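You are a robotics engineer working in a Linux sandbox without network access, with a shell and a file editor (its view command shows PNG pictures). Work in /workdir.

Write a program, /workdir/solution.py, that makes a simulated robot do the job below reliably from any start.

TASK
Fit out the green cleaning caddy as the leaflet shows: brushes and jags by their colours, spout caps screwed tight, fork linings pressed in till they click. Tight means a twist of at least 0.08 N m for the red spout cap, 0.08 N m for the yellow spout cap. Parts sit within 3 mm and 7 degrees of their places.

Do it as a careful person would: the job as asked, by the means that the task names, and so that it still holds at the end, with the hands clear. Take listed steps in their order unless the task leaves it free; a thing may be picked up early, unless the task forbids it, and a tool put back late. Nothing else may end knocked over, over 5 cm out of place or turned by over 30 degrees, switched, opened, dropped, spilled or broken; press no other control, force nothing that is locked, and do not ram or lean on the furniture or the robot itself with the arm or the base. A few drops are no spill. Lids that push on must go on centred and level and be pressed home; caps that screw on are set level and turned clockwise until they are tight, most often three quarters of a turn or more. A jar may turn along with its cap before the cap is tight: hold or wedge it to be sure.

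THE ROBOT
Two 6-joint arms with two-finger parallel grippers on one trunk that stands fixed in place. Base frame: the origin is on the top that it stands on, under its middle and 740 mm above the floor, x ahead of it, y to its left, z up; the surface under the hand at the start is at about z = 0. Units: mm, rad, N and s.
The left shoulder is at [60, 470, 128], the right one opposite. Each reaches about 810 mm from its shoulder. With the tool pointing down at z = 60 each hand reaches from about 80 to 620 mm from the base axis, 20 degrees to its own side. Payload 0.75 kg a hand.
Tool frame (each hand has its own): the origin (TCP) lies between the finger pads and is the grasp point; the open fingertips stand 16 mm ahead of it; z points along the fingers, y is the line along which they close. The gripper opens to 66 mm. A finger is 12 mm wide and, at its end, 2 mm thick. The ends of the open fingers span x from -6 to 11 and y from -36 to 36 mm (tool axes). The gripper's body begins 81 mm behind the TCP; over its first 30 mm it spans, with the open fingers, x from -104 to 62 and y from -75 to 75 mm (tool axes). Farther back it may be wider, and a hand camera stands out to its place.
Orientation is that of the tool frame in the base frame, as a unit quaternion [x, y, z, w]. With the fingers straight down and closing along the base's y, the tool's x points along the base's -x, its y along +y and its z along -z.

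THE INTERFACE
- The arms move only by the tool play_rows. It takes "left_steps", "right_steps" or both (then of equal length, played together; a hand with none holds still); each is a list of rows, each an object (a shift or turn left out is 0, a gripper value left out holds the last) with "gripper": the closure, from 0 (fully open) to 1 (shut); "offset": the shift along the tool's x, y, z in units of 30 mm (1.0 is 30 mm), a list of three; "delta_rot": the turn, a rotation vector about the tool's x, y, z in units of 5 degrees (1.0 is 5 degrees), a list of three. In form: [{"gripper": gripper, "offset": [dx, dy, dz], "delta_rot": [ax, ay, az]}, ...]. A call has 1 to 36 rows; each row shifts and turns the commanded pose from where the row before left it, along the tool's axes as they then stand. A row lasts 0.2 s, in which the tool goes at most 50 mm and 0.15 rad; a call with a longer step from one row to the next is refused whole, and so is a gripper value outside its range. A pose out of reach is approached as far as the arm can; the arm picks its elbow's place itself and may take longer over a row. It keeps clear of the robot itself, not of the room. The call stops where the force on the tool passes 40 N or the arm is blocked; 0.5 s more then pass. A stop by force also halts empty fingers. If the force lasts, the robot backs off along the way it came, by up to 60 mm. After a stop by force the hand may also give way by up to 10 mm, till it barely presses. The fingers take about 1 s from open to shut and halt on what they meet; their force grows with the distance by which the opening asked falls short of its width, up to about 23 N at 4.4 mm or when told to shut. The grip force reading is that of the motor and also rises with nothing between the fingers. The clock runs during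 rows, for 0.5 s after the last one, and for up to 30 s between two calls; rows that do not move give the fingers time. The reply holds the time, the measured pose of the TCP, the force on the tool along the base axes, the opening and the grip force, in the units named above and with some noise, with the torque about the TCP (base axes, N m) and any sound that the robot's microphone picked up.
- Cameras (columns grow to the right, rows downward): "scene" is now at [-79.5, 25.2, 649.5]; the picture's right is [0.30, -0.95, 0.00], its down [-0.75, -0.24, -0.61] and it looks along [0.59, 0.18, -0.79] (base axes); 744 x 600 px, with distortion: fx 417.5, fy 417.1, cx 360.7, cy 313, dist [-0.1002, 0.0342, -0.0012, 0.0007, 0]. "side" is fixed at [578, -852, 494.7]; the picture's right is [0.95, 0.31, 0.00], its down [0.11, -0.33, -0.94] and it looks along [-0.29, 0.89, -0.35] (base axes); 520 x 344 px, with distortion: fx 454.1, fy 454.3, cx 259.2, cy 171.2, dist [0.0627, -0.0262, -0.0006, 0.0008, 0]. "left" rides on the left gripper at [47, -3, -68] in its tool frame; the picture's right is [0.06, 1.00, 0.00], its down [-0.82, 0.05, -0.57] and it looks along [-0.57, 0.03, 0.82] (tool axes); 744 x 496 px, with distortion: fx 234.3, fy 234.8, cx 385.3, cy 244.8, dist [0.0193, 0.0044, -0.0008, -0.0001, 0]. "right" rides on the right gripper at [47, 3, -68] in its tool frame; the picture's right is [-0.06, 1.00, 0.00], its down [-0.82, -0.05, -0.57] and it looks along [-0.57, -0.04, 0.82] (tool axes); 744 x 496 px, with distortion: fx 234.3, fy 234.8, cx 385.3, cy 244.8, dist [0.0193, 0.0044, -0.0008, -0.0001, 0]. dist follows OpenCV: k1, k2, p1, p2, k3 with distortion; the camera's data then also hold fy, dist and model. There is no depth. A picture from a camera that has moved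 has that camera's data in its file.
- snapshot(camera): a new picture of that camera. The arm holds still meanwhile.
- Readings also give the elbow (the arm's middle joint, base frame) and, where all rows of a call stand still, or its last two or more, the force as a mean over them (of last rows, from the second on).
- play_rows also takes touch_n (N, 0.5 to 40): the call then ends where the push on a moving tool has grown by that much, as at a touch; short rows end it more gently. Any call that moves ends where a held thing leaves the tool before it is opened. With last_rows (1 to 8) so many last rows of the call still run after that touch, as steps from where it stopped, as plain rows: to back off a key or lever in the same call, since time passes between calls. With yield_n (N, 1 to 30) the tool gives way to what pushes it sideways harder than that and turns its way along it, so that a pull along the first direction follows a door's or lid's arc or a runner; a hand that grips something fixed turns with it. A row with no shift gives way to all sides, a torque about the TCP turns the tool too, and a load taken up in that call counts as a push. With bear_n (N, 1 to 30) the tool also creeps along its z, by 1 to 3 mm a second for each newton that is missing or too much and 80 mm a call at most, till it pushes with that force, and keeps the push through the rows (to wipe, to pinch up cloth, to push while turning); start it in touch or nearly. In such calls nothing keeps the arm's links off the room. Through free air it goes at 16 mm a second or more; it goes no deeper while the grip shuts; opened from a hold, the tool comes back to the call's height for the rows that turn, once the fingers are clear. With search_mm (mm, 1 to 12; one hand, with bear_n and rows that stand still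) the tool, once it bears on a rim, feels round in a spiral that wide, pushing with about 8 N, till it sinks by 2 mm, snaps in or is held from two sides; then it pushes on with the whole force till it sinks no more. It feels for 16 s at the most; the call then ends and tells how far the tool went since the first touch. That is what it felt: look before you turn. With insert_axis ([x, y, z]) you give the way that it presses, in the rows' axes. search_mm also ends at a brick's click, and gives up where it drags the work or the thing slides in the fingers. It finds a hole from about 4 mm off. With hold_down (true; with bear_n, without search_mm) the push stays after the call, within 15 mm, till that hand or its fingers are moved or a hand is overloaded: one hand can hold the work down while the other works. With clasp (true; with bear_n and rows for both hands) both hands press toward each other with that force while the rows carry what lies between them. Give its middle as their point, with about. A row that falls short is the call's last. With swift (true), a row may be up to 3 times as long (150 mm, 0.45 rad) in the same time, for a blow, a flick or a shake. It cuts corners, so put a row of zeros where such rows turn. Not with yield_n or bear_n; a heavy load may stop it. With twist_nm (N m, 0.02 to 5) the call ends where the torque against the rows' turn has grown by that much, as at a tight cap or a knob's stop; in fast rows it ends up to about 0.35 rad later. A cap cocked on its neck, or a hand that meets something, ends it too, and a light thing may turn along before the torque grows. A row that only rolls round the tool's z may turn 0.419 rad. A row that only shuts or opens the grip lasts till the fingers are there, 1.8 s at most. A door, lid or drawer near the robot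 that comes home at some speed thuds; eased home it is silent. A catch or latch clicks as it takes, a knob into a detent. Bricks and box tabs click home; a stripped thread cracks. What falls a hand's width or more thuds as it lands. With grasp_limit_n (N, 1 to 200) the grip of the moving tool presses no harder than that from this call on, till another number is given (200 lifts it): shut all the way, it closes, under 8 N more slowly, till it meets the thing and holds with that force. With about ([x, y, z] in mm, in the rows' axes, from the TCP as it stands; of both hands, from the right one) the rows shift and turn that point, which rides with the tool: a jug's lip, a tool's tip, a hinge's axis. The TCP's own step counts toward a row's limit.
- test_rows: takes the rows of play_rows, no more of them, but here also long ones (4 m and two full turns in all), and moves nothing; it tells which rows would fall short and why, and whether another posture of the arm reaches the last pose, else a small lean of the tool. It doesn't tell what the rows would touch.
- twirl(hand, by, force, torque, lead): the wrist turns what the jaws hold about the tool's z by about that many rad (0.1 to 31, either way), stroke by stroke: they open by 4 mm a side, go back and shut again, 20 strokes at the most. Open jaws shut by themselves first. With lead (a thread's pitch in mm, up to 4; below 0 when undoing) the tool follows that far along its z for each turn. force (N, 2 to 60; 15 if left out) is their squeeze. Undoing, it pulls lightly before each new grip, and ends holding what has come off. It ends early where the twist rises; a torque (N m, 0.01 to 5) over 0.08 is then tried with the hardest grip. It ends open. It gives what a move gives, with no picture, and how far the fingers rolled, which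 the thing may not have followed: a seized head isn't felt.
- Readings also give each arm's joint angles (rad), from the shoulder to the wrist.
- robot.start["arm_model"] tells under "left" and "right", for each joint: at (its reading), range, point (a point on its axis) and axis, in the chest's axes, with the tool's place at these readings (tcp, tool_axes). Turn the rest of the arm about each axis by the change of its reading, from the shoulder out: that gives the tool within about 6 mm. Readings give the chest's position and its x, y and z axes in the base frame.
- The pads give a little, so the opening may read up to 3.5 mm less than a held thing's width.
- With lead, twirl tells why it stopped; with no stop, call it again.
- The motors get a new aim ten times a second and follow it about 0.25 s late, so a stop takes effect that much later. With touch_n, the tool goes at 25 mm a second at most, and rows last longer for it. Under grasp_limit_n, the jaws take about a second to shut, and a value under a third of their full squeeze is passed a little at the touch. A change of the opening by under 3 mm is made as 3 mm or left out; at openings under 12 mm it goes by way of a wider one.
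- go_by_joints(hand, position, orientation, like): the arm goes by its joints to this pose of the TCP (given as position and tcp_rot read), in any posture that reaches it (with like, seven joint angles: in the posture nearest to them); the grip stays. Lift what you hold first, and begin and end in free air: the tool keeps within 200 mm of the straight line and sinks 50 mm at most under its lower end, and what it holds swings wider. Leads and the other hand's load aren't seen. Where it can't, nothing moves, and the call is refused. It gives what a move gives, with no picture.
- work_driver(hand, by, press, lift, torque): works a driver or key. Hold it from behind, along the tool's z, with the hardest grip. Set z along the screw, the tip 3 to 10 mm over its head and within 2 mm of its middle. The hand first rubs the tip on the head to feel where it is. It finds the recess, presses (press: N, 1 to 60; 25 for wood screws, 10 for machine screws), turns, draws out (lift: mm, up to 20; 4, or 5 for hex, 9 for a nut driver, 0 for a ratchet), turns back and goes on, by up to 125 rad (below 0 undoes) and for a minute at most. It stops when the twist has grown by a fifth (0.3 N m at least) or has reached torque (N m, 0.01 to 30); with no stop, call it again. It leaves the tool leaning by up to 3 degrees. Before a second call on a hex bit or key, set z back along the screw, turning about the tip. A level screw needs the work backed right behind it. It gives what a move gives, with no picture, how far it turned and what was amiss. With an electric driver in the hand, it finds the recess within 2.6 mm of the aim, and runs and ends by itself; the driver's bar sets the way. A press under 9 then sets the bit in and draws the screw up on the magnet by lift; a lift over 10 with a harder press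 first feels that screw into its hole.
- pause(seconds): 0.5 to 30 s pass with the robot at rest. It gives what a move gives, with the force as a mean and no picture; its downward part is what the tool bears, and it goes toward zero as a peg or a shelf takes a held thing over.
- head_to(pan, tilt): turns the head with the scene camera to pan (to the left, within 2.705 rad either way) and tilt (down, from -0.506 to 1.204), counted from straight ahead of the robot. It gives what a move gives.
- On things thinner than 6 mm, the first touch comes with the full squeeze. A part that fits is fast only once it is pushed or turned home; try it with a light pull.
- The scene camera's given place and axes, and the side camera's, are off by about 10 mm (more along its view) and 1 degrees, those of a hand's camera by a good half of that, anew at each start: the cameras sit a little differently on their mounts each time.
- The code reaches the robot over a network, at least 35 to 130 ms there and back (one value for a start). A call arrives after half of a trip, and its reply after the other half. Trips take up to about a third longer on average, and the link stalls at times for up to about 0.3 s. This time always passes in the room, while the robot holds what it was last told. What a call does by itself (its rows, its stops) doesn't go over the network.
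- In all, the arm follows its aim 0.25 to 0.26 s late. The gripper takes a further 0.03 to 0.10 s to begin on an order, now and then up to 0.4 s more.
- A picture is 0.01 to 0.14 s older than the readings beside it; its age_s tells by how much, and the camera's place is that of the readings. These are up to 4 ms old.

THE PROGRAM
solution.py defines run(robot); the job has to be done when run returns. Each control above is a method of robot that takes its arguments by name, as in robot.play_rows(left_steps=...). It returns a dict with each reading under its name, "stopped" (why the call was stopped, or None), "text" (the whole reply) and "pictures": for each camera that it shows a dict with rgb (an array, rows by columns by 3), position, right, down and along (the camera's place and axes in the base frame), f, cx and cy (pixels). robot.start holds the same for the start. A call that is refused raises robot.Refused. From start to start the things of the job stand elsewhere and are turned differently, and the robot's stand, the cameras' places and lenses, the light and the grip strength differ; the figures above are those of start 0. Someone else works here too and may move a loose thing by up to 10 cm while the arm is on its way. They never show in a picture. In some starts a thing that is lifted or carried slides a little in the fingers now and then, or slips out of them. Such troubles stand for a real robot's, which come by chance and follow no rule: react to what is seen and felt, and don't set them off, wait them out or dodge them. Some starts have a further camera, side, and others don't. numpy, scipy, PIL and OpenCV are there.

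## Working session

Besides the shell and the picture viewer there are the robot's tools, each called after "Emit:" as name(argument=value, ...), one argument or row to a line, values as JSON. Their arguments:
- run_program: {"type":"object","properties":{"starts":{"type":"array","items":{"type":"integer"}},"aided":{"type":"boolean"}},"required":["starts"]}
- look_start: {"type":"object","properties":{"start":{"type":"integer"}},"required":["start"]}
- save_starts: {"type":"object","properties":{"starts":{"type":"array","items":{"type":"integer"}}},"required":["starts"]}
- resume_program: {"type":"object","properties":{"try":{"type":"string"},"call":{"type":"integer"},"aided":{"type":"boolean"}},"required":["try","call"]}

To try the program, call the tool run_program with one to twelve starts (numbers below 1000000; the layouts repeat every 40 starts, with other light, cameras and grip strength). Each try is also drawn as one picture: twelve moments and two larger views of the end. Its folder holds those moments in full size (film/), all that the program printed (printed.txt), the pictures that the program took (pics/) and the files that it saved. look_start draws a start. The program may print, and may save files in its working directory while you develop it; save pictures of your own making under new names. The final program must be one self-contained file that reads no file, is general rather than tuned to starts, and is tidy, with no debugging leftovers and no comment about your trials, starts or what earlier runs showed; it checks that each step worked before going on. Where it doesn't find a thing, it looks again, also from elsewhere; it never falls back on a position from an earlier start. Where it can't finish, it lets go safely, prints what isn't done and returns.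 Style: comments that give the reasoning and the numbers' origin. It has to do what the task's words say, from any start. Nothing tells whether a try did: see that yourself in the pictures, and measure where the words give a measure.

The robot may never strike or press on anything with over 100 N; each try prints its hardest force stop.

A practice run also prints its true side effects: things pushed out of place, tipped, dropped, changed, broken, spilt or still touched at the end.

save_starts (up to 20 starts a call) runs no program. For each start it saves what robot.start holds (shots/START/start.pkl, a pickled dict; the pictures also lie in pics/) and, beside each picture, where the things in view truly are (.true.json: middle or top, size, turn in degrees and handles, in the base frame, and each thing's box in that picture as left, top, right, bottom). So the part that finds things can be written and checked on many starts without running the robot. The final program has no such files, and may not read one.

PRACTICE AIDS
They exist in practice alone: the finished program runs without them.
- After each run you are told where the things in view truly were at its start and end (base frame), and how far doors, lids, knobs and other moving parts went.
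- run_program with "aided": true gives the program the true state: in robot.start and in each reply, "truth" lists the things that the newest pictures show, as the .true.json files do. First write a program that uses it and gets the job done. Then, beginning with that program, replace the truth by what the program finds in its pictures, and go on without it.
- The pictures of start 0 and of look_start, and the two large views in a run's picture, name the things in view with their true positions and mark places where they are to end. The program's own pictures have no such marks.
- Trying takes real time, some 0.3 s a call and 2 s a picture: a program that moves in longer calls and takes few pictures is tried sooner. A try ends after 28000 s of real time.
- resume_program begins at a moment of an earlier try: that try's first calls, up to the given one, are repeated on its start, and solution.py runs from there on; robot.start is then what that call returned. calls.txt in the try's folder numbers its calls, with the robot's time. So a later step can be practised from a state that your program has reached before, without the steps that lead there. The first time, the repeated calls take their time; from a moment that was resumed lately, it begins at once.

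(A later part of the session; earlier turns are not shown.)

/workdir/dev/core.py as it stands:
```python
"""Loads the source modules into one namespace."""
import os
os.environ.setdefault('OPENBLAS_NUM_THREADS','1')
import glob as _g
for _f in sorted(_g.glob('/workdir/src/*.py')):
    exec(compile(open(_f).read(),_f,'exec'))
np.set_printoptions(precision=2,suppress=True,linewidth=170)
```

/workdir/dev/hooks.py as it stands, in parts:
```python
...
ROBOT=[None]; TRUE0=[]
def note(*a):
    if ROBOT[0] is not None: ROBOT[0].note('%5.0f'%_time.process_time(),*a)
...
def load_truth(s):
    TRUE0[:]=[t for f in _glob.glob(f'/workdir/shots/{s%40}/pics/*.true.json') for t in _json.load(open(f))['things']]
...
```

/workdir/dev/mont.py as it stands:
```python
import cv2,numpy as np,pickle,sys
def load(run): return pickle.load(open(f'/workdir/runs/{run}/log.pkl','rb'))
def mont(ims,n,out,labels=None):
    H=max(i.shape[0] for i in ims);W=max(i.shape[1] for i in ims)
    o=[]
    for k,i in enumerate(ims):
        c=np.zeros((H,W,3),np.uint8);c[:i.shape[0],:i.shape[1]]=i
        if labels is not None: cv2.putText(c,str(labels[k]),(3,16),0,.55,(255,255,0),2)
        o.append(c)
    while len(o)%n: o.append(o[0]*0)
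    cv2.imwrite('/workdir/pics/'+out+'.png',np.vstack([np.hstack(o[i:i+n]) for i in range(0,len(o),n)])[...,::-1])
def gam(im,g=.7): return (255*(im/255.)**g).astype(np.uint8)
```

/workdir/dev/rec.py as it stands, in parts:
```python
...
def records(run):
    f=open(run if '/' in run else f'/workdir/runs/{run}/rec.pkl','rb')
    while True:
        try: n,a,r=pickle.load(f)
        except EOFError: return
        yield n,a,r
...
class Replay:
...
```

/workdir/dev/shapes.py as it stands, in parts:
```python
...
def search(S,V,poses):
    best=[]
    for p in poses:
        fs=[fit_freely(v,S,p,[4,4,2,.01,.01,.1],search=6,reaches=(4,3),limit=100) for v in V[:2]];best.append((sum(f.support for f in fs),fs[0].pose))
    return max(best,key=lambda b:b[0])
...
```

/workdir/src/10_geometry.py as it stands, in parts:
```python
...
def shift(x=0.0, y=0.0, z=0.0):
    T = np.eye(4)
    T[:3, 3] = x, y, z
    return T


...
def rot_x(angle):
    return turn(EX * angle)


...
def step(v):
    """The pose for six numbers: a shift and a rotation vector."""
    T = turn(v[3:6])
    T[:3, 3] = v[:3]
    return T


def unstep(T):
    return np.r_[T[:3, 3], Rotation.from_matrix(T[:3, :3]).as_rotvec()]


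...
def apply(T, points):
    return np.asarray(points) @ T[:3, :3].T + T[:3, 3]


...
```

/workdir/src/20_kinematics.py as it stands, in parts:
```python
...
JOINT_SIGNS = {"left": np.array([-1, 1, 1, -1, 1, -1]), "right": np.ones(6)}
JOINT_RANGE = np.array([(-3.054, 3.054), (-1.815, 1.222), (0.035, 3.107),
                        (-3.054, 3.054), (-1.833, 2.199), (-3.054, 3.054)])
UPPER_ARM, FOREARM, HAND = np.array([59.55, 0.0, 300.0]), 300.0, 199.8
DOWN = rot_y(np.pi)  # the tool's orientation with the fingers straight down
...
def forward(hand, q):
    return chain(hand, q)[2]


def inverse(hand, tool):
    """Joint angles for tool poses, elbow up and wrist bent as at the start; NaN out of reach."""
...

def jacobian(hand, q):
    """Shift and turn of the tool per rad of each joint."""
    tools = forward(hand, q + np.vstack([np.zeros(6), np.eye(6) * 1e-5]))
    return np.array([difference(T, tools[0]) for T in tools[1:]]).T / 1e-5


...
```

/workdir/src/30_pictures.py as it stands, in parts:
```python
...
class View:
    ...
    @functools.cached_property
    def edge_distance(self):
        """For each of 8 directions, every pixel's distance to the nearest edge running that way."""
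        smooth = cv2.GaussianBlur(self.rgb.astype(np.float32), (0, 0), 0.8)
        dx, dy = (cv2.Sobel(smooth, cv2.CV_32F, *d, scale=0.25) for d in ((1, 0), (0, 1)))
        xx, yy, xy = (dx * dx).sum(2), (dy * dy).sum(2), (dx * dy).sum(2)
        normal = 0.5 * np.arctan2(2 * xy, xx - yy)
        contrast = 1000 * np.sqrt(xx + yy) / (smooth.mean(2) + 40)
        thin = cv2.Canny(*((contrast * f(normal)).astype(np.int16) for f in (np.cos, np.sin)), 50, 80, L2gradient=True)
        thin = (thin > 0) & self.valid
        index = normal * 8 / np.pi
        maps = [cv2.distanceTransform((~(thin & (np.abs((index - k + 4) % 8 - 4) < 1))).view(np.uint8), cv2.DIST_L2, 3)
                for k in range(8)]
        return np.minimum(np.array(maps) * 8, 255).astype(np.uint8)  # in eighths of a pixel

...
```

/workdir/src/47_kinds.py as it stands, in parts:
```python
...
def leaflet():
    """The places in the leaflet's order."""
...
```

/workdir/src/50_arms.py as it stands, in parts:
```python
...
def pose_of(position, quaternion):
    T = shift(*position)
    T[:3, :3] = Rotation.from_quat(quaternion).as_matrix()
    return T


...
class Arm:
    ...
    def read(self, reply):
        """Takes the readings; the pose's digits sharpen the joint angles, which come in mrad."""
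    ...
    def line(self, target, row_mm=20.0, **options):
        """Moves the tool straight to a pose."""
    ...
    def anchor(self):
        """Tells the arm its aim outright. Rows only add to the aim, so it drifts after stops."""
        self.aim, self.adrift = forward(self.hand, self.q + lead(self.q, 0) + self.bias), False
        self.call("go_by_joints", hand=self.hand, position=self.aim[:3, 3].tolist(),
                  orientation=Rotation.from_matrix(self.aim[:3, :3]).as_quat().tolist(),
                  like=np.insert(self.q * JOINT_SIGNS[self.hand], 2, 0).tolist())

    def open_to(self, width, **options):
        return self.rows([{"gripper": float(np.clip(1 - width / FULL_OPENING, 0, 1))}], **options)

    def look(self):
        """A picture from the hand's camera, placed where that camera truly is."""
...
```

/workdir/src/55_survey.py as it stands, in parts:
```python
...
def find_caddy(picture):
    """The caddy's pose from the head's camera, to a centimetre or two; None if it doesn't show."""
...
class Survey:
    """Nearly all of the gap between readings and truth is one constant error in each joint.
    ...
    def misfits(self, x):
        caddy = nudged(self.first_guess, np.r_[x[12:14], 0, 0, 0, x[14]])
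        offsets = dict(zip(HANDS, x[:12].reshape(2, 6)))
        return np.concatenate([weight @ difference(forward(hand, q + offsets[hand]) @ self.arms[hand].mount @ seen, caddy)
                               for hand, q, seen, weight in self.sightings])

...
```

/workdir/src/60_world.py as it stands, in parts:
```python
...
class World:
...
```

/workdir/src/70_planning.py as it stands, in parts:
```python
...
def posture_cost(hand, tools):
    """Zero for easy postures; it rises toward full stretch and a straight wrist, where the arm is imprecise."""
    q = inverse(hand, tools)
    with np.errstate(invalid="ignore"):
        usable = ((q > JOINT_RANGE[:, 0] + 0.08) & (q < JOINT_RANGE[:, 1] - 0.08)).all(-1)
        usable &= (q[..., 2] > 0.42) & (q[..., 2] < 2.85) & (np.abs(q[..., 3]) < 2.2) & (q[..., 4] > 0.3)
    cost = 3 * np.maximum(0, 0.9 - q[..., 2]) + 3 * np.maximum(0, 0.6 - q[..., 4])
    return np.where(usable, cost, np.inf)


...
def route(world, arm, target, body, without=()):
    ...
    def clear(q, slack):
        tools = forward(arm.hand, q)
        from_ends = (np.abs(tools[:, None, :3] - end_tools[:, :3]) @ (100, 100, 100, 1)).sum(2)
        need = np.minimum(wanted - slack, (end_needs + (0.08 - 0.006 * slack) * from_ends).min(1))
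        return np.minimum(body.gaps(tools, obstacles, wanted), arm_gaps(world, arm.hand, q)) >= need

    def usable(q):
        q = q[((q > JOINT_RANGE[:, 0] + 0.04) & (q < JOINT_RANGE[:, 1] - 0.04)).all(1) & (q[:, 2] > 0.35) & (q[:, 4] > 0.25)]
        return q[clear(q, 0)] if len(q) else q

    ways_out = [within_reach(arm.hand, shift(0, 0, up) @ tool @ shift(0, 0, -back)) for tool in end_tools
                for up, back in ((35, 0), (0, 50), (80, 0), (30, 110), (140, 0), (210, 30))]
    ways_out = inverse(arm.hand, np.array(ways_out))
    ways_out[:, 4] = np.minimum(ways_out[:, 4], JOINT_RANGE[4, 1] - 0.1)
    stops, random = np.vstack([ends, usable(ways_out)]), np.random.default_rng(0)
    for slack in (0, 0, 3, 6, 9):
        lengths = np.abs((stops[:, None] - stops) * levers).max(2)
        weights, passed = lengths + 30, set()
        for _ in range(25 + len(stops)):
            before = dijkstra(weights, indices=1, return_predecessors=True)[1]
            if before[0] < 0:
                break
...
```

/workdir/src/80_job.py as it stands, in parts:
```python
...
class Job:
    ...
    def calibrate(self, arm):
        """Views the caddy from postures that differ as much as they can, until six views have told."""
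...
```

```bash
cd /workdir/dev && cat > tr2.py <<'E'
from core import *
import rec,sys,glob,re
for run in sorted(glob.glob('/workdir/runs/'+sys.argv[1]+'*/rec.pkl')):
    aim={};first={}
    for i,(n,a,r) in enumerate(rec.records(run)):
        if n=='start':
            for h in HANDS: aim[h]=pose_of(r[h+'_position'],r[h+'_tcp_rot'])
        if n=='go_by_joints': aim[a['hand']]=pose_of(a['position'],a['orientation'])
        if n=='play_rows':
            h='left' if 'left_steps' in a else 'right';rows=a[h+'_steps'];qs=[]
            for row in rows:
                aim[h]=aim[h]@step(np.r_[np.array(row.get('offset',[0,0,0]))*30,np.array(row.get('delta_rot',[0,0,0]))*5*DEG]);qs.append(inverse(h,aim[h]))
            k=[k for k in r if 'out of reach' in k]
            if k and h not in first:
                first[h]=1;m=int(re.search(r'row (\d+)',r[k[0]]).group(1));print(run.split('/')[3],i,h,r[k[0]][:70],qs[m-2],qs[m-1])
            if r['stopped']: print('   ',run.split('/')[3],i,h,'drifted' if h in first else 'CLEAN',r['stopped'][:90],np.delete(r[h+'_joint angles'],2))
E
python3 tr2.py 009
```

```text
009_start0 6 left row 23 (row 23: the arm would meet the robot's body; short by 2.0 mm a [-1.33 -0.17  2.05  0.79  1.25  1.06] [-1.35 -0.17  2.07  0.82  1.25  1.15]
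009_start0 19 right row 21 (row 21: the arm would meet the robot's body; short by 4.0 mm a [ 1.34  0.6   0.92 -0.38  1.45 -0.42] [ 1.36  0.61  0.91 -0.41  1.45 -0.52]
    009_start0 33 right drifted stopped in row 9 (right hand): the force on the tool passed its limit at 40 N (the reading [ 1.18  0.31  2.1  -1.98  0.31  0.59]
009_start12 6 left row 24 (row 24: the arm would meet the robot's body; short by 3.0 mm a [-1.34 -0.35  2.24  0.77  1.22  1.2 ] [-1.36 -0.36  2.25  0.81  1.22  1.29]
009_start12 19 right row 23 (row 23: the arm would meet the robot's body; short by 4.0 mm a [ 1.34  0.53  1.02 -0.38  1.01 -1.07] [ 1.35  0.53  1.03 -0.4   1.   -1.18]
    009_start12 52 left drifted stopped in row 5 (left hand): the force on the tool passed its limit at 47 N (the readings [-0.35  0.04  1.93  0.58  1.58 -0.98]
009_start13 6 left row 20 (row 20: the arm would meet the robot's body; short by 2.0 mm a [-1.33 -0.01  1.85  0.58  1.29  0.75] [-1.35 -0.01  1.86  0.62  1.29  0.85]
    009_start13 12 left drifted stopped in row 4 (left hand): the arm was blocked (upper arm on something outside); the co [ 0.52 -0.52  2.62  1.11  0.47 -2.54]
009_start16 6 left row 21 (row 21: the arm would meet the robot's body; short by 1.0 mm a [-1.33 -0.1   2.03  0.6   1.3   0.6 ] [-1.36 -0.11  2.05  0.63  1.29  0.69]
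    009_start16 12 left drifted stopped in row 6 (left hand): the arm was blocked (upper arm on something outside); the co [ 0.57 -0.76  2.88  1.31  0.27 -2.35]
009_start17 6 left row 24 (row 24: the arm would meet the robot's body; short by 2.0 mm a [-1.33 -0.18  2.07  0.76  1.25  1.14] [-1.35 -0.19  2.09  0.79  1.24  1.23]
009_start17 23 right row 13 (row 13: the arm would meet the robot's body; short by 7.0 mm a [ 1.32  0.66  0.87 -0.37  1.4  -1.8 ] [ 1.38  0.7   0.85 -0.5   1.44 -1.73]
    009_start17 33 right drifted stopped in row 14 (right hand): the force on the tool passed its limit at 42 N (the readin [ 0.43  0.7   1.55  1.33  1.28 -0.37]
009_start26 8 left row 24 (row 24: the arm would meet the robot's body; short by 4.0 mm a [-1.35 -0.39  2.36  0.71  1.27  1.15] [-1.39 -0.42  2.4   0.76  1.23  1.22]
009_start26 19 right row 10 (row 10: the arm would meet the robot's body; short by 11.0 mm  [ 1.32  0.56  1.03 -0.26  1.1   0.96] [ 1.36  0.6   0.99 -0.35  1.07  0.95]
009_start27 6 left row 22 (row 22: the arm would meet the robot's body; short by 2.0 mm a [-1.33 -0.11  1.98  0.72  1.27  0.91] [-1.35 -0.12  1.99  0.76  1.26  1.  ]
009_start27 20 right row 17 (row 17: the arm would meet the robot's body; short by 3.0 mm a [ 1.34  0.58  1.   -0.38  1.39 -0.42] [ 1.36  0.59  0.98 -0.42  1.41 -0.52]
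009_start3 6 left row 25 (row 25: the arm would meet the robot's body; short by 3.0 mm a [-1.34 -0.35  2.25  0.73  1.22  1.27] [-1.37 -0.37  2.26  0.77  1.21  1.36]
009_start3 19 right row 12 (row 12: the arm would meet the robot's body; short by 6.0 mm a [ 1.33  0.57  0.97 -0.37  1.02 -1.26] [ 1.36  0.56  0.97 -0.43  0.99 -1.33]
    009_start3 29 right drifted stopped in row 6 (right hand): the force on the tool passed its limit at 56 N (the reading [0.86 0.52 1.73 1.42 1.07 0.61]
009_start30 6 left row 22 (row 22: the arm would meet the robot's body; short by 1.0 mm a [-1.33 -0.09  2.02  0.63  1.31  0.68] [-1.35 -0.09  2.04  0.66  1.3   0.77]
    009_start30 12 left drifted stopped in row 7 (left hand): the arm was blocked (upper arm on something outside); the co [ 0.59 -0.68  2.89  1.87  0.28 -2.98]
009_start38 8 left row 25 (row 25: the arm would meet the robot's body; short by 5.0 mm a [-1.34 -0.41  2.4   0.84  1.19  1.24] [-1.37 -0.45  2.44  0.89  1.16  1.3 ]
009_start38 21 right row 6 (row 6: the arm would meet the robot's body; short by 4.0 mm and [ 1.32  0.62  0.95 -0.01  0.9   0.97] [ 1.36  0.63  0.93 -0.12  0.93  0.96]
    009_start38 54 left drifted stopped in row 9 (left hand): the force on the tool passed its limit at 40 N (the readings [-0.77 -0.17  1.95 -0.05  1.5  -0.88]
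009_start8 8 left row 25 (row 25: the arm would meet the robot's body; short by 4.0 mm a [-1.36 -0.38  2.37  0.77  1.23  1.27] [-1.39 -0.41  2.41  0.81  1.2   1.34]
009_start8 19 right row 17 (row 17: the arm would meet the robot's body; short by 6.0 mm a [ 1.33  0.59  0.94 -0.37  0.99 -1.47] [ 1.35  0.59  0.95 -0.41  0.96 -1.54]
009_start9 8 left row 22 (row 22: the arm would meet the robot's body; short by 4.0 mm a [-1.33 -0.12  2.    0.64  1.39  0.99] [-1.36 -0.16  2.04  0.69  1.36  1.06]
009_start9 26 right row 13 (row 13: the arm would meet the robot's body; short by 5.0 mm a [ 1.31  0.65  0.91 -0.34  1.42 -1.74] [ 1.37  0.68  0.88 -0.46  1.47 -1.67]
    009_start9 40 right drifted stopped in row 3 (right hand): the force on the tool passed its limit at 42 N (the reading [ 0.39  0.98  0.62  0.54  1.52 -2.84]
```

View /workdir/runs/009_start13/film.png

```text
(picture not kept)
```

```bash
cd /workdir/dev && python3 - <<'E'
from core import *
import rec,re,glob
for s in (13,16,30):
    for i,(n,a,r) in enumerate(rec.records('009_start%d'%s)):
        if i==12: print(s,r['left_elbow'],r['left_position'],r['left_contact_force'],r['left_ft_torque'],[ (k,r[k]) for k in r if 'sound' in k])
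# the highest y that the elbow reached without a stop
for run in sorted(glob.glob('/workdir/runs/009*/rec.pkl')):
    E=[r['left_elbow'] for n,a,r in rec.records(run) if isinstance(r,dict) and 'left_elbow' in r]
    print(run.split('/')[3],max(E,key=lambda e:e[1]))
E
python3 - <<'E'
import sys;sys.path.insert(0,'/workdir/dev')
from viz import *
import pickle
ims=[]
for s in (13,16,30,38):
    st=pickle.load(open(f'/workdir/shots/{s}/start.pkl','rb'))
    ims.append(gam(np.asarray(st['pictures']['scene']['rgb'])))
mont(ims,2,'a',[13,16,30,38])
E
```

```text
13 [-23.0, 517.9, 418.1] [275.3, 252.9, 140.2] [-0.8, -0.2, -1.3] [-0.01, -0.07, 0.1] []
16 [-78.0, 558.0, 386.0] [243.5, 291.6, 120.1] [-1.2, -0.5, -0.9] [0.07, -0.02, 0.0] []
30 [-59.1, 549.9, 398.1] [247.9, 281.2, 117.6] [-1.1, 0.5, -0.7] [0.04, 0.01, 0.09] []
009_start0 [45.0, 474.9, 433.0]
009_start12 [49.9, 512.7, 430.9]
009_start13 [-23.0, 517.9, 418.1]
009_start16 [-78.0, 558.0, 386.0]
009_start17 [-32.0, 472.2, 420.0]
009_start26 [-94.0, 558.0, 378.0]
009_start27 [17.0, 486.1, 430.0]
009_start3 [50.0, 513.1, 431.0]
009_start30 [-59.1, 549.9, 398.1]
009_start38 [46.0, 530.1, 428.0]
009_start8 [48.9, 514.2, 429.8]
009_start9 [-3.1, 487.9, 427.0]
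```

View /workdir/pics/a.png

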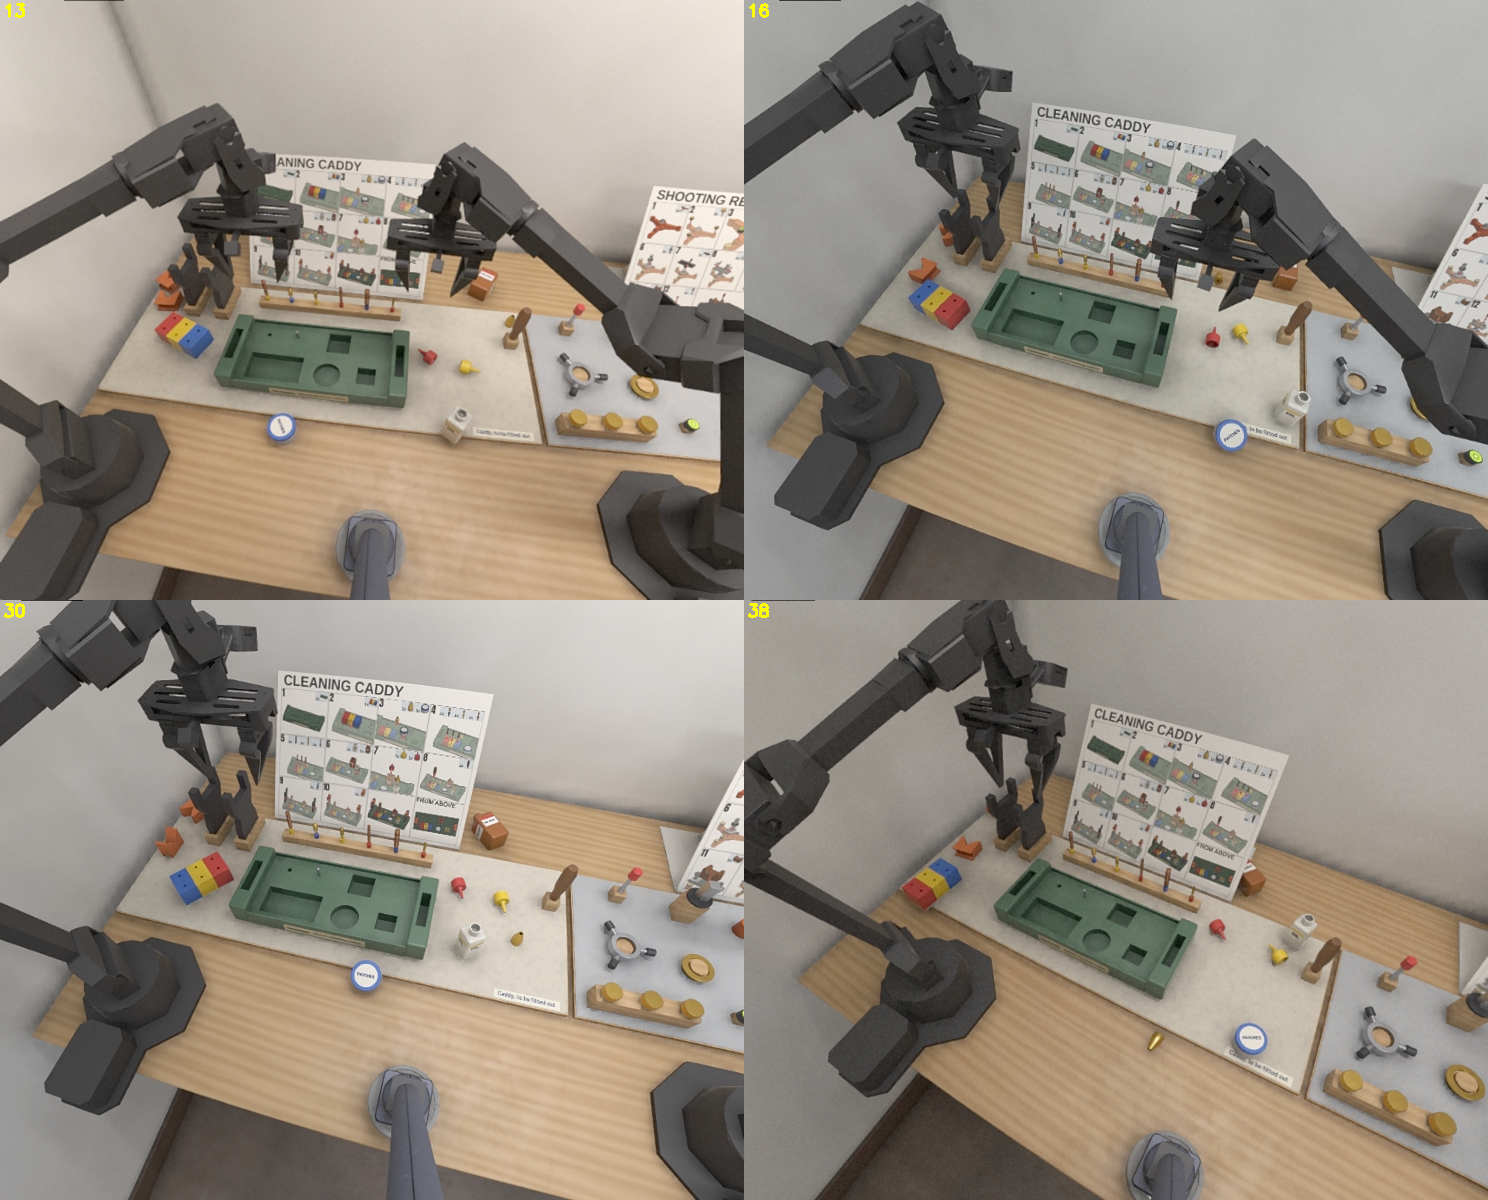

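```bash
cd /workdir/dev && cat > live.py <<'E'
from core import *
import core,rec,os,re,traceback
exec(open('/workdir/dev/hooks.py').read(),core.__dict__)
def go(robot,start):
    core.ROBOT[0]=robot;core.load_truth(start)
    try: core.run(robot)
    except Exception as e:
        robot.note('CRASH',traceback.format_exc());print('CRASH',repr(e)[:100])
def live(robot):
    go(rec.Rec(robot),int(re.search(r'start(\d+)',os.getcwd()).group(1)))
VIEWS={}
def replay(run,upto=10**9,quiet=False):
    r=rec.Replay(run,upto);r.quiet=quiet;core.ROBOT[0]=r;core.load_truth(int(re.search(r'start(\d+)',run).group(1)));job=core.Job(r)
    VIEWS.clear();look=core.Arm.look
    def spy(self):
        v=look(self);VIEWS[r.n]=v;return v
    core.Arm.look=spy
    try: job.run()
    except r.End: pass
    except core.Setback as e: print('Setback',e)
    finally: core.Arm.look=look
    return job
E
grep -v "see \|mount" ../runs/009_start26/log.txt | cut -c1-150 | head -150 | awk 'NR<70'; tail -19 ../runs/009_start26/log.txt
python3 - <<'E'
from viz import *
import live,pickle
job=live.replay('009_start26',quiet=True)
V=live.VIEWS
for v in V.values(): v.camera=forward(v.hand,v.q+job.arms[v.hand].offset)@job.arms[v.hand].mount
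ks=list(V)[12:24]
mont([cv2.resize(gam(V[k].rgb),None,fx=.66,fy=.66,interpolation=cv2.INTER_AREA) for k in ks],3,'a',ks)
for v in V.values():
    for k in ('suits','codes','edge_distance'): v.__dict__.pop(k,None)
    v.blockers=[]
pickle.dump(({k:v.__dict__ for k,v in V.items()},job.world.caddy),open('v26.pkl','wb'))
E
```

```text
   0    0.0     1 caddy [295.09 284.99] 0.8605223654028266
  30   57.3     5 sweep (60, -330) right
  30   57.3     5   detect brass guide [215.18  25.68] 0.85 (215.6,25.9,27.1 t0.1 a52 y0.8) err 2.6,0.9,0.1 t0
  30   57.3     6   detect oil bottle [520.43  55.76] 0.87 (543.4,40.9,39.6 t0.3 a22 y22.7) err 3.4,6.9,-0.4 t0
  30   57.3     6   detect red cap [351.29  20.79] 0.93 (358.7,24.1,24.4 t90.0 a-27 y-27.7) err 2.7,3.1,-1.6 t90
  33   67.0     6 sweep (230, -320) left
  36   72.8     6 sweep (-140, -300) left
  36   72.8     7   detect tip block [361.08 -46.09] 0.00 none
  36   72.8     7   detect red jag [452.62 154.49] 0.76 (453.3,155.2,46.3 t0.2 a-162 y-3.6) err -1.7,5.2,-0.7 t0
  36   72.8     7   detect yellow jag [214.52  29.78] 0.65 (216.1,30.7,57.7 t18.5 a79 y-1.9) lean err -238.9,-287.3,10.7 t0
  36   72.8     8   detect red brush [449.45 153.13] 0.50 (446.2,152.0,66.9 t0.3 a29 y27.3) err -8.8,-110.0,10.9 t0
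  36   72.8     8   detect red brush [418.34  56.57] 0.79 (445.6,21.5,13.1 t76.5 a113 y119.3) lean err -9.4,-240.5,-42.9 t0
  36   72.8     8   detect yellow brush [220.04  34.53] 0.00 none
  36   72.8     8   detect solvent bottle [431.69  53.56] 0.55 (413.0,50.8,56.6 t2.7 a-135 y11.6) lean err -1.0,3.8,1.6 t0
  36   72.8     8   detect yellow cap [367.24 -54.03] 0.88 (374.0,-51.4,24.7 t90.0 a34 y34.5)
  36   72.8     9   detect rod handle [ 465.1  -163.67] 0.85 (425.0,-116.8,59.0 t2.3 a120 y-8.3) lean err 15.0,-11.8,-12.0 t0
  39   80.2     9 sweep (-150, -80) left
  39   80.2     9   detect tip block [350.78 -38.97] 0.00 none
  39   80.2    10   detect patch tin [166.06 261.65] 0.98 (164.5,257.3,17.3 t0.6 a-170 y-6.2) err -5.5,2.3,-3.7 t15
  39   80.2    10   detect blue jag [450.43 210.39] 0.56 (457.3,210.4,46.5 t13.4 a-5 y-0.1) lean err 2.3,-163.6,-0.5 t0
  39   80.2    10   detect yellow brush [358.84 -49.42] 0.52 (362.7,-48.4,56.8 t0.9 a29 y1.2)
  39   80.2    10   detect blue brush [450.52 210.38] 0.73 (448.2,210.6,53.9 t15.4 a172 y-2.6) lean err -6.8,4.6,-2.1 t0
  39   80.2    10   detect solvent bottle [436.3   41.98] 0.70 (422.2,45.1,47.0 t8.3 a-31 y12.2) lean err 8.2,-1.9,-8.0 t0
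  42   86.9    11 sweep (130, -80) left
  42   86.9    11   detect blue jag [449.51 377.06] 0.81 (451.5,378.1,46.9 t0.5 a69 y-4.2) err -3.5,4.1,-0.1 t0
  42   86.9    11   detect yellow brush [449.7  432.23] 0.72 (450.2,432.3,58.3 t1.3 a50 y-59.2) err -4.8,2.3,2.3 t0
  45   92.2    11 sweep (130, 80) left
  45   92.2    12   detect fork [541.69 554.38] 0.74 (443.7,528.9,76.7 t4.4 a9 y-0.2) lean err -1.3,3.9,-8.3 t0
  47   95.2    12 sweep (-150, 150) left
  47   95.2    13   detect tip block [222.78 629.16] 0.95 (224.1,639.9,31.0 t1.1 a113 y-111.9) DOWN err -4.9,3.9,-1.0 t0
  47   95.2    13   detect fork [405.84 533.92] 0.00 none
  47   95.2    13   detect fork lining [330.65 646.73] 0.78 (352.0,667.8,25.8 t88.8 a-15 y-121.9) err -9.0,2.8,0.8 t90
  47   95.2    13   detect fork lining [330.65 646.73] 0.70 (349.7,666.7,28.2 t83.3 a-18 y93.2) lean err -11.3,1.7,3.2 t90
  49   97.8    13 sweep (0, 310) left
  49   97.8    14   detect fork [405.88 532.27] 0.00 none
  51   98.8    14 sweep (150, 350) left
  51   98.8    14   detect fork [404.47 534.62] 0.00 none
  53  100.1    14 sweep (0, 0) left
  53  100.1    14   detect fork [406.92 534.81] 0.00 none
  56  102.5    14 sweep (60, -330) right
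  59  104.7    14 sweep (-140, -300) right
  59  104.7    15   detect fork [ 113.87 -513.51] 0.43 (101.9,-506.2,49.7 t12.9 a-101 y10.2) lean
  62  106.8    15 sweep (-150, -80) left
  62  106.8    15   detect fork [405.36 534.58] 0.00 none
  65  108.8    15 sweep (130, -80) left
  65  108.8    15   detect fork [405.36 531.5 ] 0.00 none
  68  110.8    15 sweep (130, 80) left
  68  110.8    15   detect fork [404.37 536.92] 0.00 none
  72  113.6    16 sweep (-150, 150) left
  72  113.6    16   detect fork [405.63 535.12] 0.00 none
  75  120.0    16 sweep (0, 310) left
  78  123.5    16 sweep (150, 350) left
  78  123.5    16   detect fork [ 25.7  108.31] 0.59 (35.5,57.7,49.9 t19.1 a75 y73.2) lean
  81  125.8    16 sweep (0, 0) left
  81  125.8    17   detect fork [ 23.55 107.34] 0.54 (31.9,57.5,42.2 t15.2 a81 y66.1) lean
  84  128.1    17 sweep (60, -330) right
  84  128.1    17   detect fork [ 113.05 -516.9 ] 0.43 (98.7,-523.8,46.8 t0.2 a-32 y4.5)
  89  134.5    17 sweep (230, -320) right
  89  134.5    18   detect fork [  96.17 -529.77] 0.28 (43.3,-489.5,7.3 t73.5 a178 y-129.5) lean
  92  137.2    18 sweep (-140, -300) left
  92  137.2    18   detect fork [ 16.84 105.61] 0.49 (11.4,72.5,48.4 t10.3 a92 y100.5) lean
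  95  139.6    18 sweep (-150, -80) left
  95  139.6    19   detect fork [ 19.99 109.29] 0.57 (-5.0,44.0,58.5 t21.8 a30 y39.7) lean
  98  141.9    19 sweep (130, -80) left
 101  143.8    19 sweep (130, 80) left
 101  143.8    19   detect fork [ 19.17 104.72] 0.49 (-6.9,49.9,47.1 t2.0 a-14 y43.8)
 104  146.1    20 sweep (-150, 150) left
 104  146.1    20   detect fork [ 13.6  107.87] 0.50 (4.8,52.3,48.1 t7.8 a47 y10.7) lean
 107  148.4    20 sweep (0, 310) left
 113  152.9    22   detect fork [ 15.64 106.98] 0.48 (-2.3,61.4,47.1 t1.3 a-25 y73.4)
 113  152.9    22 part tip block (224.1,639.9,31.0 t1.1 a113 y-111.9) DOWN err -4.9,3.9,-1.0 t0
 113  152.9    22 part brass guide (215.6,25.9,27.1 t0.1 a52 y0.8) err 2.6,0.9,0.1 t0
 113  152.9    22 part patch tin (164.5,257.3,17.3 t0.6 a-170 y-6.2) err -5.5,2.3,-3.7 t15
 113  152.9    22 part red jag (453.3,155.2,46.3 t0.2 a-162 y-3.6) err -1.7,5.2,-0.7 t0
 113  152.9    22 part yellow jag (216.1,30.7,57.7 t18.5 a79 y-1.9) lean err -238.9,-287.3,10.7 t0
 113  152.9    22 part blue jag (451.5,378.1,46.9 t0.5 a69 y-4.2) err -3.5,4.1,-0.1 t0
 113  152.9    22 part red brush (445.6,21.5,13.1 t76.5 a113 y119.3) lean err -9.4,-240.5,-42.9 t0
 113  152.9    22 part yellow brush (450.2,432.3,58.3 t1.3 a50 y-59.2) err -4.8,2.3,2.3 t0
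 113  152.9    22 part blue brush (448.2,210.6,53.9 t15.4 a172 y-2.6) lean err -6.8,4.6,-2.1 t0
 113  152.9    22 part solvent bottle (422.2,45.1,47.0 t8.3 a-31 y12.2) lean err 8.2,-1.9,-8.0 t0
 113  152.9    22 part oil bottle (543.4,40.9,39.6 t0.3 a22 y22.7) err 3.4,6.9,-0.4 t0
 113  152.9    22 part red cap (358.7,24.1,24.4 t90.0 a-27 y-27.7) err 2.7,3.1,-1.6 t90
 113  152.9    22 part yellow cap (374.0,-51.4,24.7 t90.0 a34 y34.5)
 113  152.9    22 part rod handle (425.0,-116.8,59.0 t2.3 a120 y-8.3) lean err 15.0,-11.8,-12.0 t0
 113  152.9    22 part fork (443.7,528.9,76.7 t4.4 a9 y-0.2) lean err -1.3,3.9,-8.3 t0
 113  152.9    22 part fork none
 113  152.9    22 part fork lining (352.0,667.8,25.8 t88.8 a-15 y-121.9) err -9.0,2.8,0.8 t90
 113  152.9    22 part fork lining (349.7,666.7,28.2 t83.3 a-18 y93.2) lean err -11.3,1.7,3.2 t90
```

View /workdir/pics/a.png

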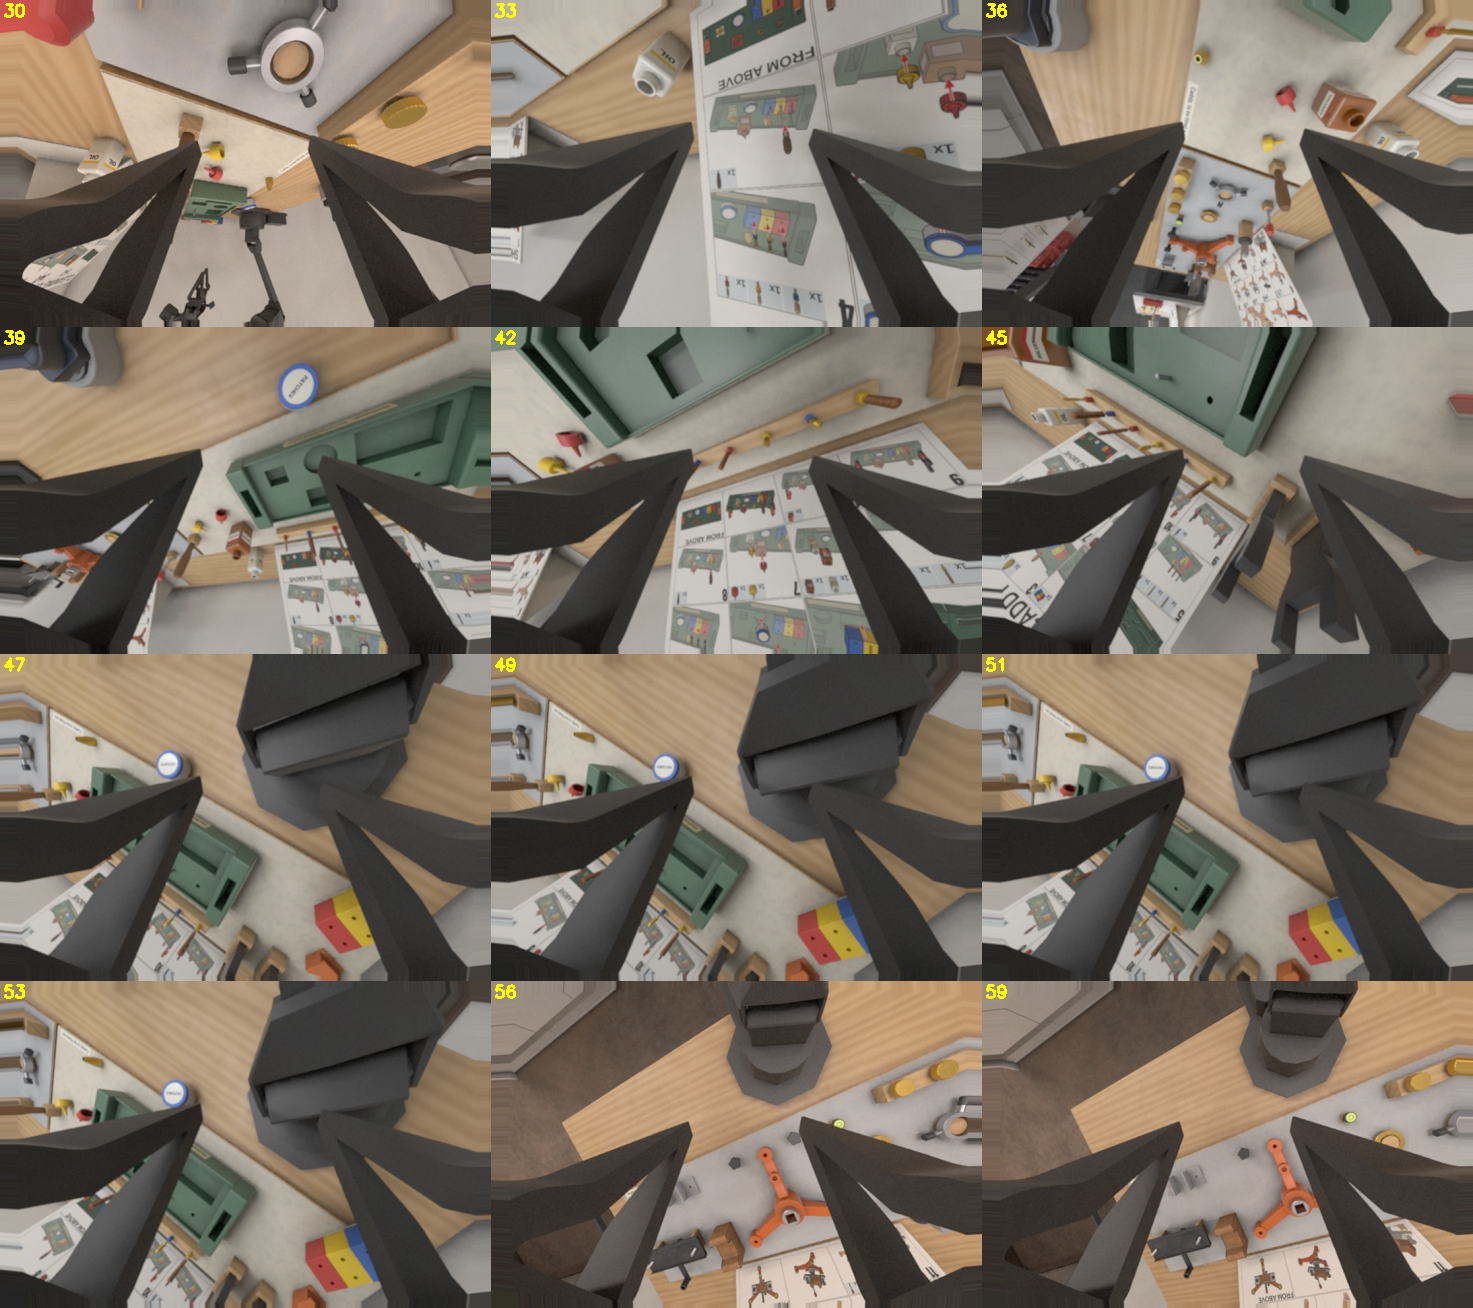

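```bash
cd /workdir && python3 - <<'E'
import re
def sub(f,a,b,n=1):
    s=open(f).read();assert s.count(a)>=1,(f,a);open(f,'w').write(s.replace(a,b) if n==0 else s.replace(a,b,n))
sub('src/20_kinematics.py','''JOINT_RANGE = np.array([(-3.054, 3.054), (-1.815, 1.222), (0.035, 3.107),
                        (-3.054, 3.054), (-1.833, 2.199), (-3.054, 3.054)])
''','''# Toward the middle, a waist is held back at 1.34 rad, where the arm would meet the trunk.
JOINT_RANGE = {hand: np.array([waist, (-1.815, 1.222), (0.035, 3.107), (-3.054, 3.054), (-1.833, 2.199), (-3.054, 3.054)])
               for hand, waist in (("left", (-1.34, 2.0)), ("right", (-2.0, 1.34)))}
''')
sub('src/20_kinematics.py','''def jacobian(hand, q):''','''def in_range(hand, q, margin):
    with np.errstate(invalid="ignore"):
        return ((q > JOINT_RANGE[hand][:, 0] + margin) & (q < JOINT_RANGE[hand][:, 1] - margin)).all(-1)


def jacobian(hand, q):''')
sub('src/70_planning.py','''        usable = ((q > JOINT_RANGE[:, 0] + 0.08) & (q < JOINT_RANGE[:, 1] - 0.08)).all(-1)
        usable &= (q[..., 2] > 0.42)''','''        usable = in_range(hand, q, 0.07) & (q[..., 2] > 0.42)''')
sub('src/70_planning.py','''q = q[((q > JOINT_RANGE[:, 0] + 0.04) & (q < JOINT_RANGE[:, 1] - 0.04)).all(1) & (q[:, 2]''','''q = q[in_range(arm.hand, q, 0.05) & (q[:, 2]''')
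sub('src/70_planning.py','JOINT_RANGE[4, 1] - 0.1','JOINT_RANGE[arm.hand][4, 1] - 0.1')
E
cat > dev/probe.py <<'E'
from core import *
import core,rec,live,pickle,re,os
def run(robot):
    r=rec.Rec(robot);core.ROBOT[0]=r;job=Job(r);rng=np.random.default_rng(int(re.search(r'start(\d+)',os.getcwd()).group(1)))
    out=[]
    for arm in job.arms.values(): arm.anchor()
    def rows_for(aim,aims):
        rows=[]
        for a in aims:
            row=unstep(inv(aim)@a);rows.append({"offset":(row[:3]/30).tolist(),"delta_rot":(row[3:]/(5*DEG)).tolist()});aim=a
        return rows
    for k in range(260):
        arm=job.arms['left' if k%3 else 'right'];s=-1 if arm.hand=='left' else 1
        q1=np.array([s*rng.uniform(-.7,1.3),rng.uniform(-.9,1.15),rng.uniform(.35,2.95),rng.uniform(-2.3,2.3),rng.uniform(.25,2.17),rng.uniform(-3,3)])
        if forward(arm.hand,q1)[2,3]<0: continue
        Q=np.linspace(inverse(arm.hand,arm.aim),q1,31)[1:]
        try: t=r.test_rows(**{arm.hand+'_steps':rows_for(arm.aim,forward(arm.hand,Q))})
        except r.Refused as e: continue
        out.append((arm.hand,Q,{k:v for k,v in t.items() if k not in('pictures','truth')}))
    pickle.dump(out,open('probe.pkl','wb'))
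    job.world=World(Survey(job.arms,find_caddy(r.start['pictures']['scene'])),list(leaflet()))
    arm=job.arms['left'];job.calibrate(arm);job.calibrate(job.arms['right'])
    sv=job.world.survey;r.note('misfits',sv.misfits(sv.x).reshape(-1,6))
    C=job.world.caddy
    T=C@shift(-10,385,230)@rot_x(50*DEG)@DOWN
    job.go(arm,T);arm.open_to(0);arm.look()
    for k in range(2):
        arm.line(shift(0,110,0)@T,row_mm=3,touch_n=4,free=False)
        r.note('wall',apply(inv(C)@arm.tool,[(8,0,16),(-2,0,16)]),arm.force)
        arm.line(T,free=False);arm.anchor()
E
cat > solution.py <<'E'
import sys
sys.path.insert(0,'/workdir/dev')
import probe
def run(robot): probe.run(robot)
E
cd dev && python3 -c "
from core import *
T=shift(311,187,0)@shift(-10,385,230)@rot_x(50*DEG)@DOWN
print(T,inverse('left',T),inverse('left',shift(0,110,0)@T))"
```

```text
[[ -1.     0.     0.   301.  ]
 [  0.     0.64   0.77 572.  ]
 [ -0.     0.77  -0.64 230.  ]
 [  0.     0.     0.     1.  ]] [-0.21 -0.34  2.16  0.85  1.57 -0.32] [ 0.24 -0.34  2.15  0.91  1.23 -0.04]
```

Emit:
run_program(
  starts=[30,13],
  aided=true,
)

```text
start 30: the program ran to its end; ended at 87 s after 254 calls; force stops 0; side effects: none; picture: runs/010_start30/film.png
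truly, at the start (base frame, mm): caddy fork middle [445.0, 425.0, 85.0], turned -90.0 degrees; caddy fork middle [445.0, 495.0, 85.0], turned -90.0 degrees; three colour tip block middle [299.0, 464.0, 32.0], turned 141.0 degrees; red bore brush middle [455.0, 162.0, 56.0], turned -90.0 degrees; yellow bore brush middle [455.0, 330.0, 56.0], turned -90.0 degrees; blue bore brush middle [455.0, 106.0, 56.0], turned -90.0 degrees; red patch jag middle [455.0, 50.0, 47.0], turned -90.0 degrees; yellow patch jag middle [455.0, 218.0, 47.0], turned -90.0 degrees; blue patch jag middle [455.0, 274.0, 47.0], turned -90.0 degrees; square solvent bottle middle [577.0, -72.0, 22.0], turned 129.0 degrees; square oil bottle middle [275.0, -59.0, 52.0], turned 123.0 degrees; patch tin middle [181.0, 98.0, 23.0], turned -89.0 degrees; wooden rod handle middle [410.0, -205.0, 71.0], turned -90.0 degrees; brass rod guide middle [314.0, -146.0, 27.0], turned 37.0 degrees; orange fork lining middle [479.0, 582.0, 25.0], turned 133.0 degrees; orange fork lining middle [370.0, 580.0, 34.0], turned -90.0 degrees
truly, at the end (base frame, mm): caddy fork middle [445.0, 425.0, 85.0], turned -90.0 degrees; caddy fork middle [445.0, 495.0, 85.0], turned -90.0 degrees; three colour tip block middle [299.0, 464.0, 32.0], turned 141.0 degrees; red bore brush middle [455.0, 162.0, 56.0], turned -90.0 degrees; yellow bore brush middle [455.0, 330.0, 56.0], turned -90.0 degrees; blue bore brush middle [455.0, 106.0, 56.0], turned -90.0 degrees; red patch jag middle [455.0, 50.0, 47.0], turned -90.0 degrees; yellow patch jag middle [455.0, 218.0, 47.0], turned -90.0 degrees; blue patch jag middle [455.0, 274.0, 47.0], turned -90.0 degrees; square solvent bottle middle [577.0, -72.0, 22.0], turned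 129.0 degrees; square oil bottle middle [275.0, -59.0, 52.0], turned 123.0 degrees; patch tin middle [181.0, 98.0, 23.0], turned -89.0 degrees; wooden rod handle middle [410.0, -205.0, 71.0], turned -90.0 degrees; brass rod guide middle [314.0, -146.0, 27.0], turned 37.0 degrees; orange fork lining middle [479.0, 582.0, 25.0], turned 133.0 degrees; orange fork lining middle [370.0, 580.0, 34.0], turned -90.0 degrees

start 13: the program ran to its end; ended at 89 s after 262 calls; force stops 0; side effects: none; picture: runs/010_start13/film.png
truly, at the start (base frame, mm): caddy fork middle [445.0, 375.0, 85.0], turned -90.0 degrees; caddy fork middle [445.0, 445.0, 85.0], turned -90.0 degrees; three colour tip block middle [334.0, 430.0, 32.0], turned -110.0 degrees; red bore brush middle [455.0, 112.0, 56.0], turned -90.0 degrees; yellow bore brush middle [455.0, 280.0, 56.0], turned -90.0 degrees; blue bore brush middle [455.0, 56.0, 56.0], turned -90.0 degrees; red patch jag middle [455.0, 0.0, 47.0], turned -90.0 degrees; yellow patch jag middle [455.0, 168.0, 47.0], turned -90.0 degrees; blue patch jag middle [455.0, 224.0, 47.0], turned -90.0 degrees; square solvent bottle middle [583.0, -215.0, 22.0], turned 151.0 degrees; square oil bottle middle [201.0, -127.0, 52.0], turned 146.0 degrees; patch tin middle [168.0, 175.0, 15.0], turned -145.0 degrees; wooden rod handle middle [410.0, -255.0, 71.0], turned -90.0 degrees; brass rod guide middle [466.0, -262.0, 27.0], turned -99.0 degrees; orange fork lining middle [489.0, 542.0, 25.0], turned -29.0 degrees; orange fork lining middle [429.0, 515.0, 25.0], turned -18.0 degrees
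truly, at the end (base frame, mm): caddy fork middle [445.0, 375.0, 85.0], turned -90.0 degrees; caddy fork middle [445.0, 445.0, 85.0], turned -90.0 degrees; three colour tip block middle [334.0, 430.0, 32.0], turned -110.0 degrees; red bore brush middle [455.0, 112.0, 56.0], turned -90.0 degrees; yellow bore brush middle [455.0, 280.0, 56.0], turned -90.0 degrees; blue bore brush middle [455.0, 56.0, 56.0], turned -90.0 degrees; red patch jag middle [455.0, 0.0, 47.0], turned -90.0 degrees; yellow patch jag middle [455.0, 168.0, 47.0], turned -90.0 degrees; blue patch jag middle [455.0, 224.0, 47.0], turned -90.0 degrees; square solvent bottle middle [583.0, -215.0, 22.0], turned 151.0 degrees; square oil bottle middle [201.0, -127.0, 52.0], turned 146.0 degrees; patch tin middle [168.0, 175.0, 15.0], turned -145.0 degrees; wooden rod handle middle [410.0, -255.0, 71.0], turned -90.0 degrees; brass rod guide middle [466.0, -262.0, 27.0], turned -99.0 degrees; orange fork lining middle [489.0, 542.0, 25.0], turned -29.0 degrees; orange fork lining middle [429.0, 515.0, 25.0], turned -18.0 degrees
```

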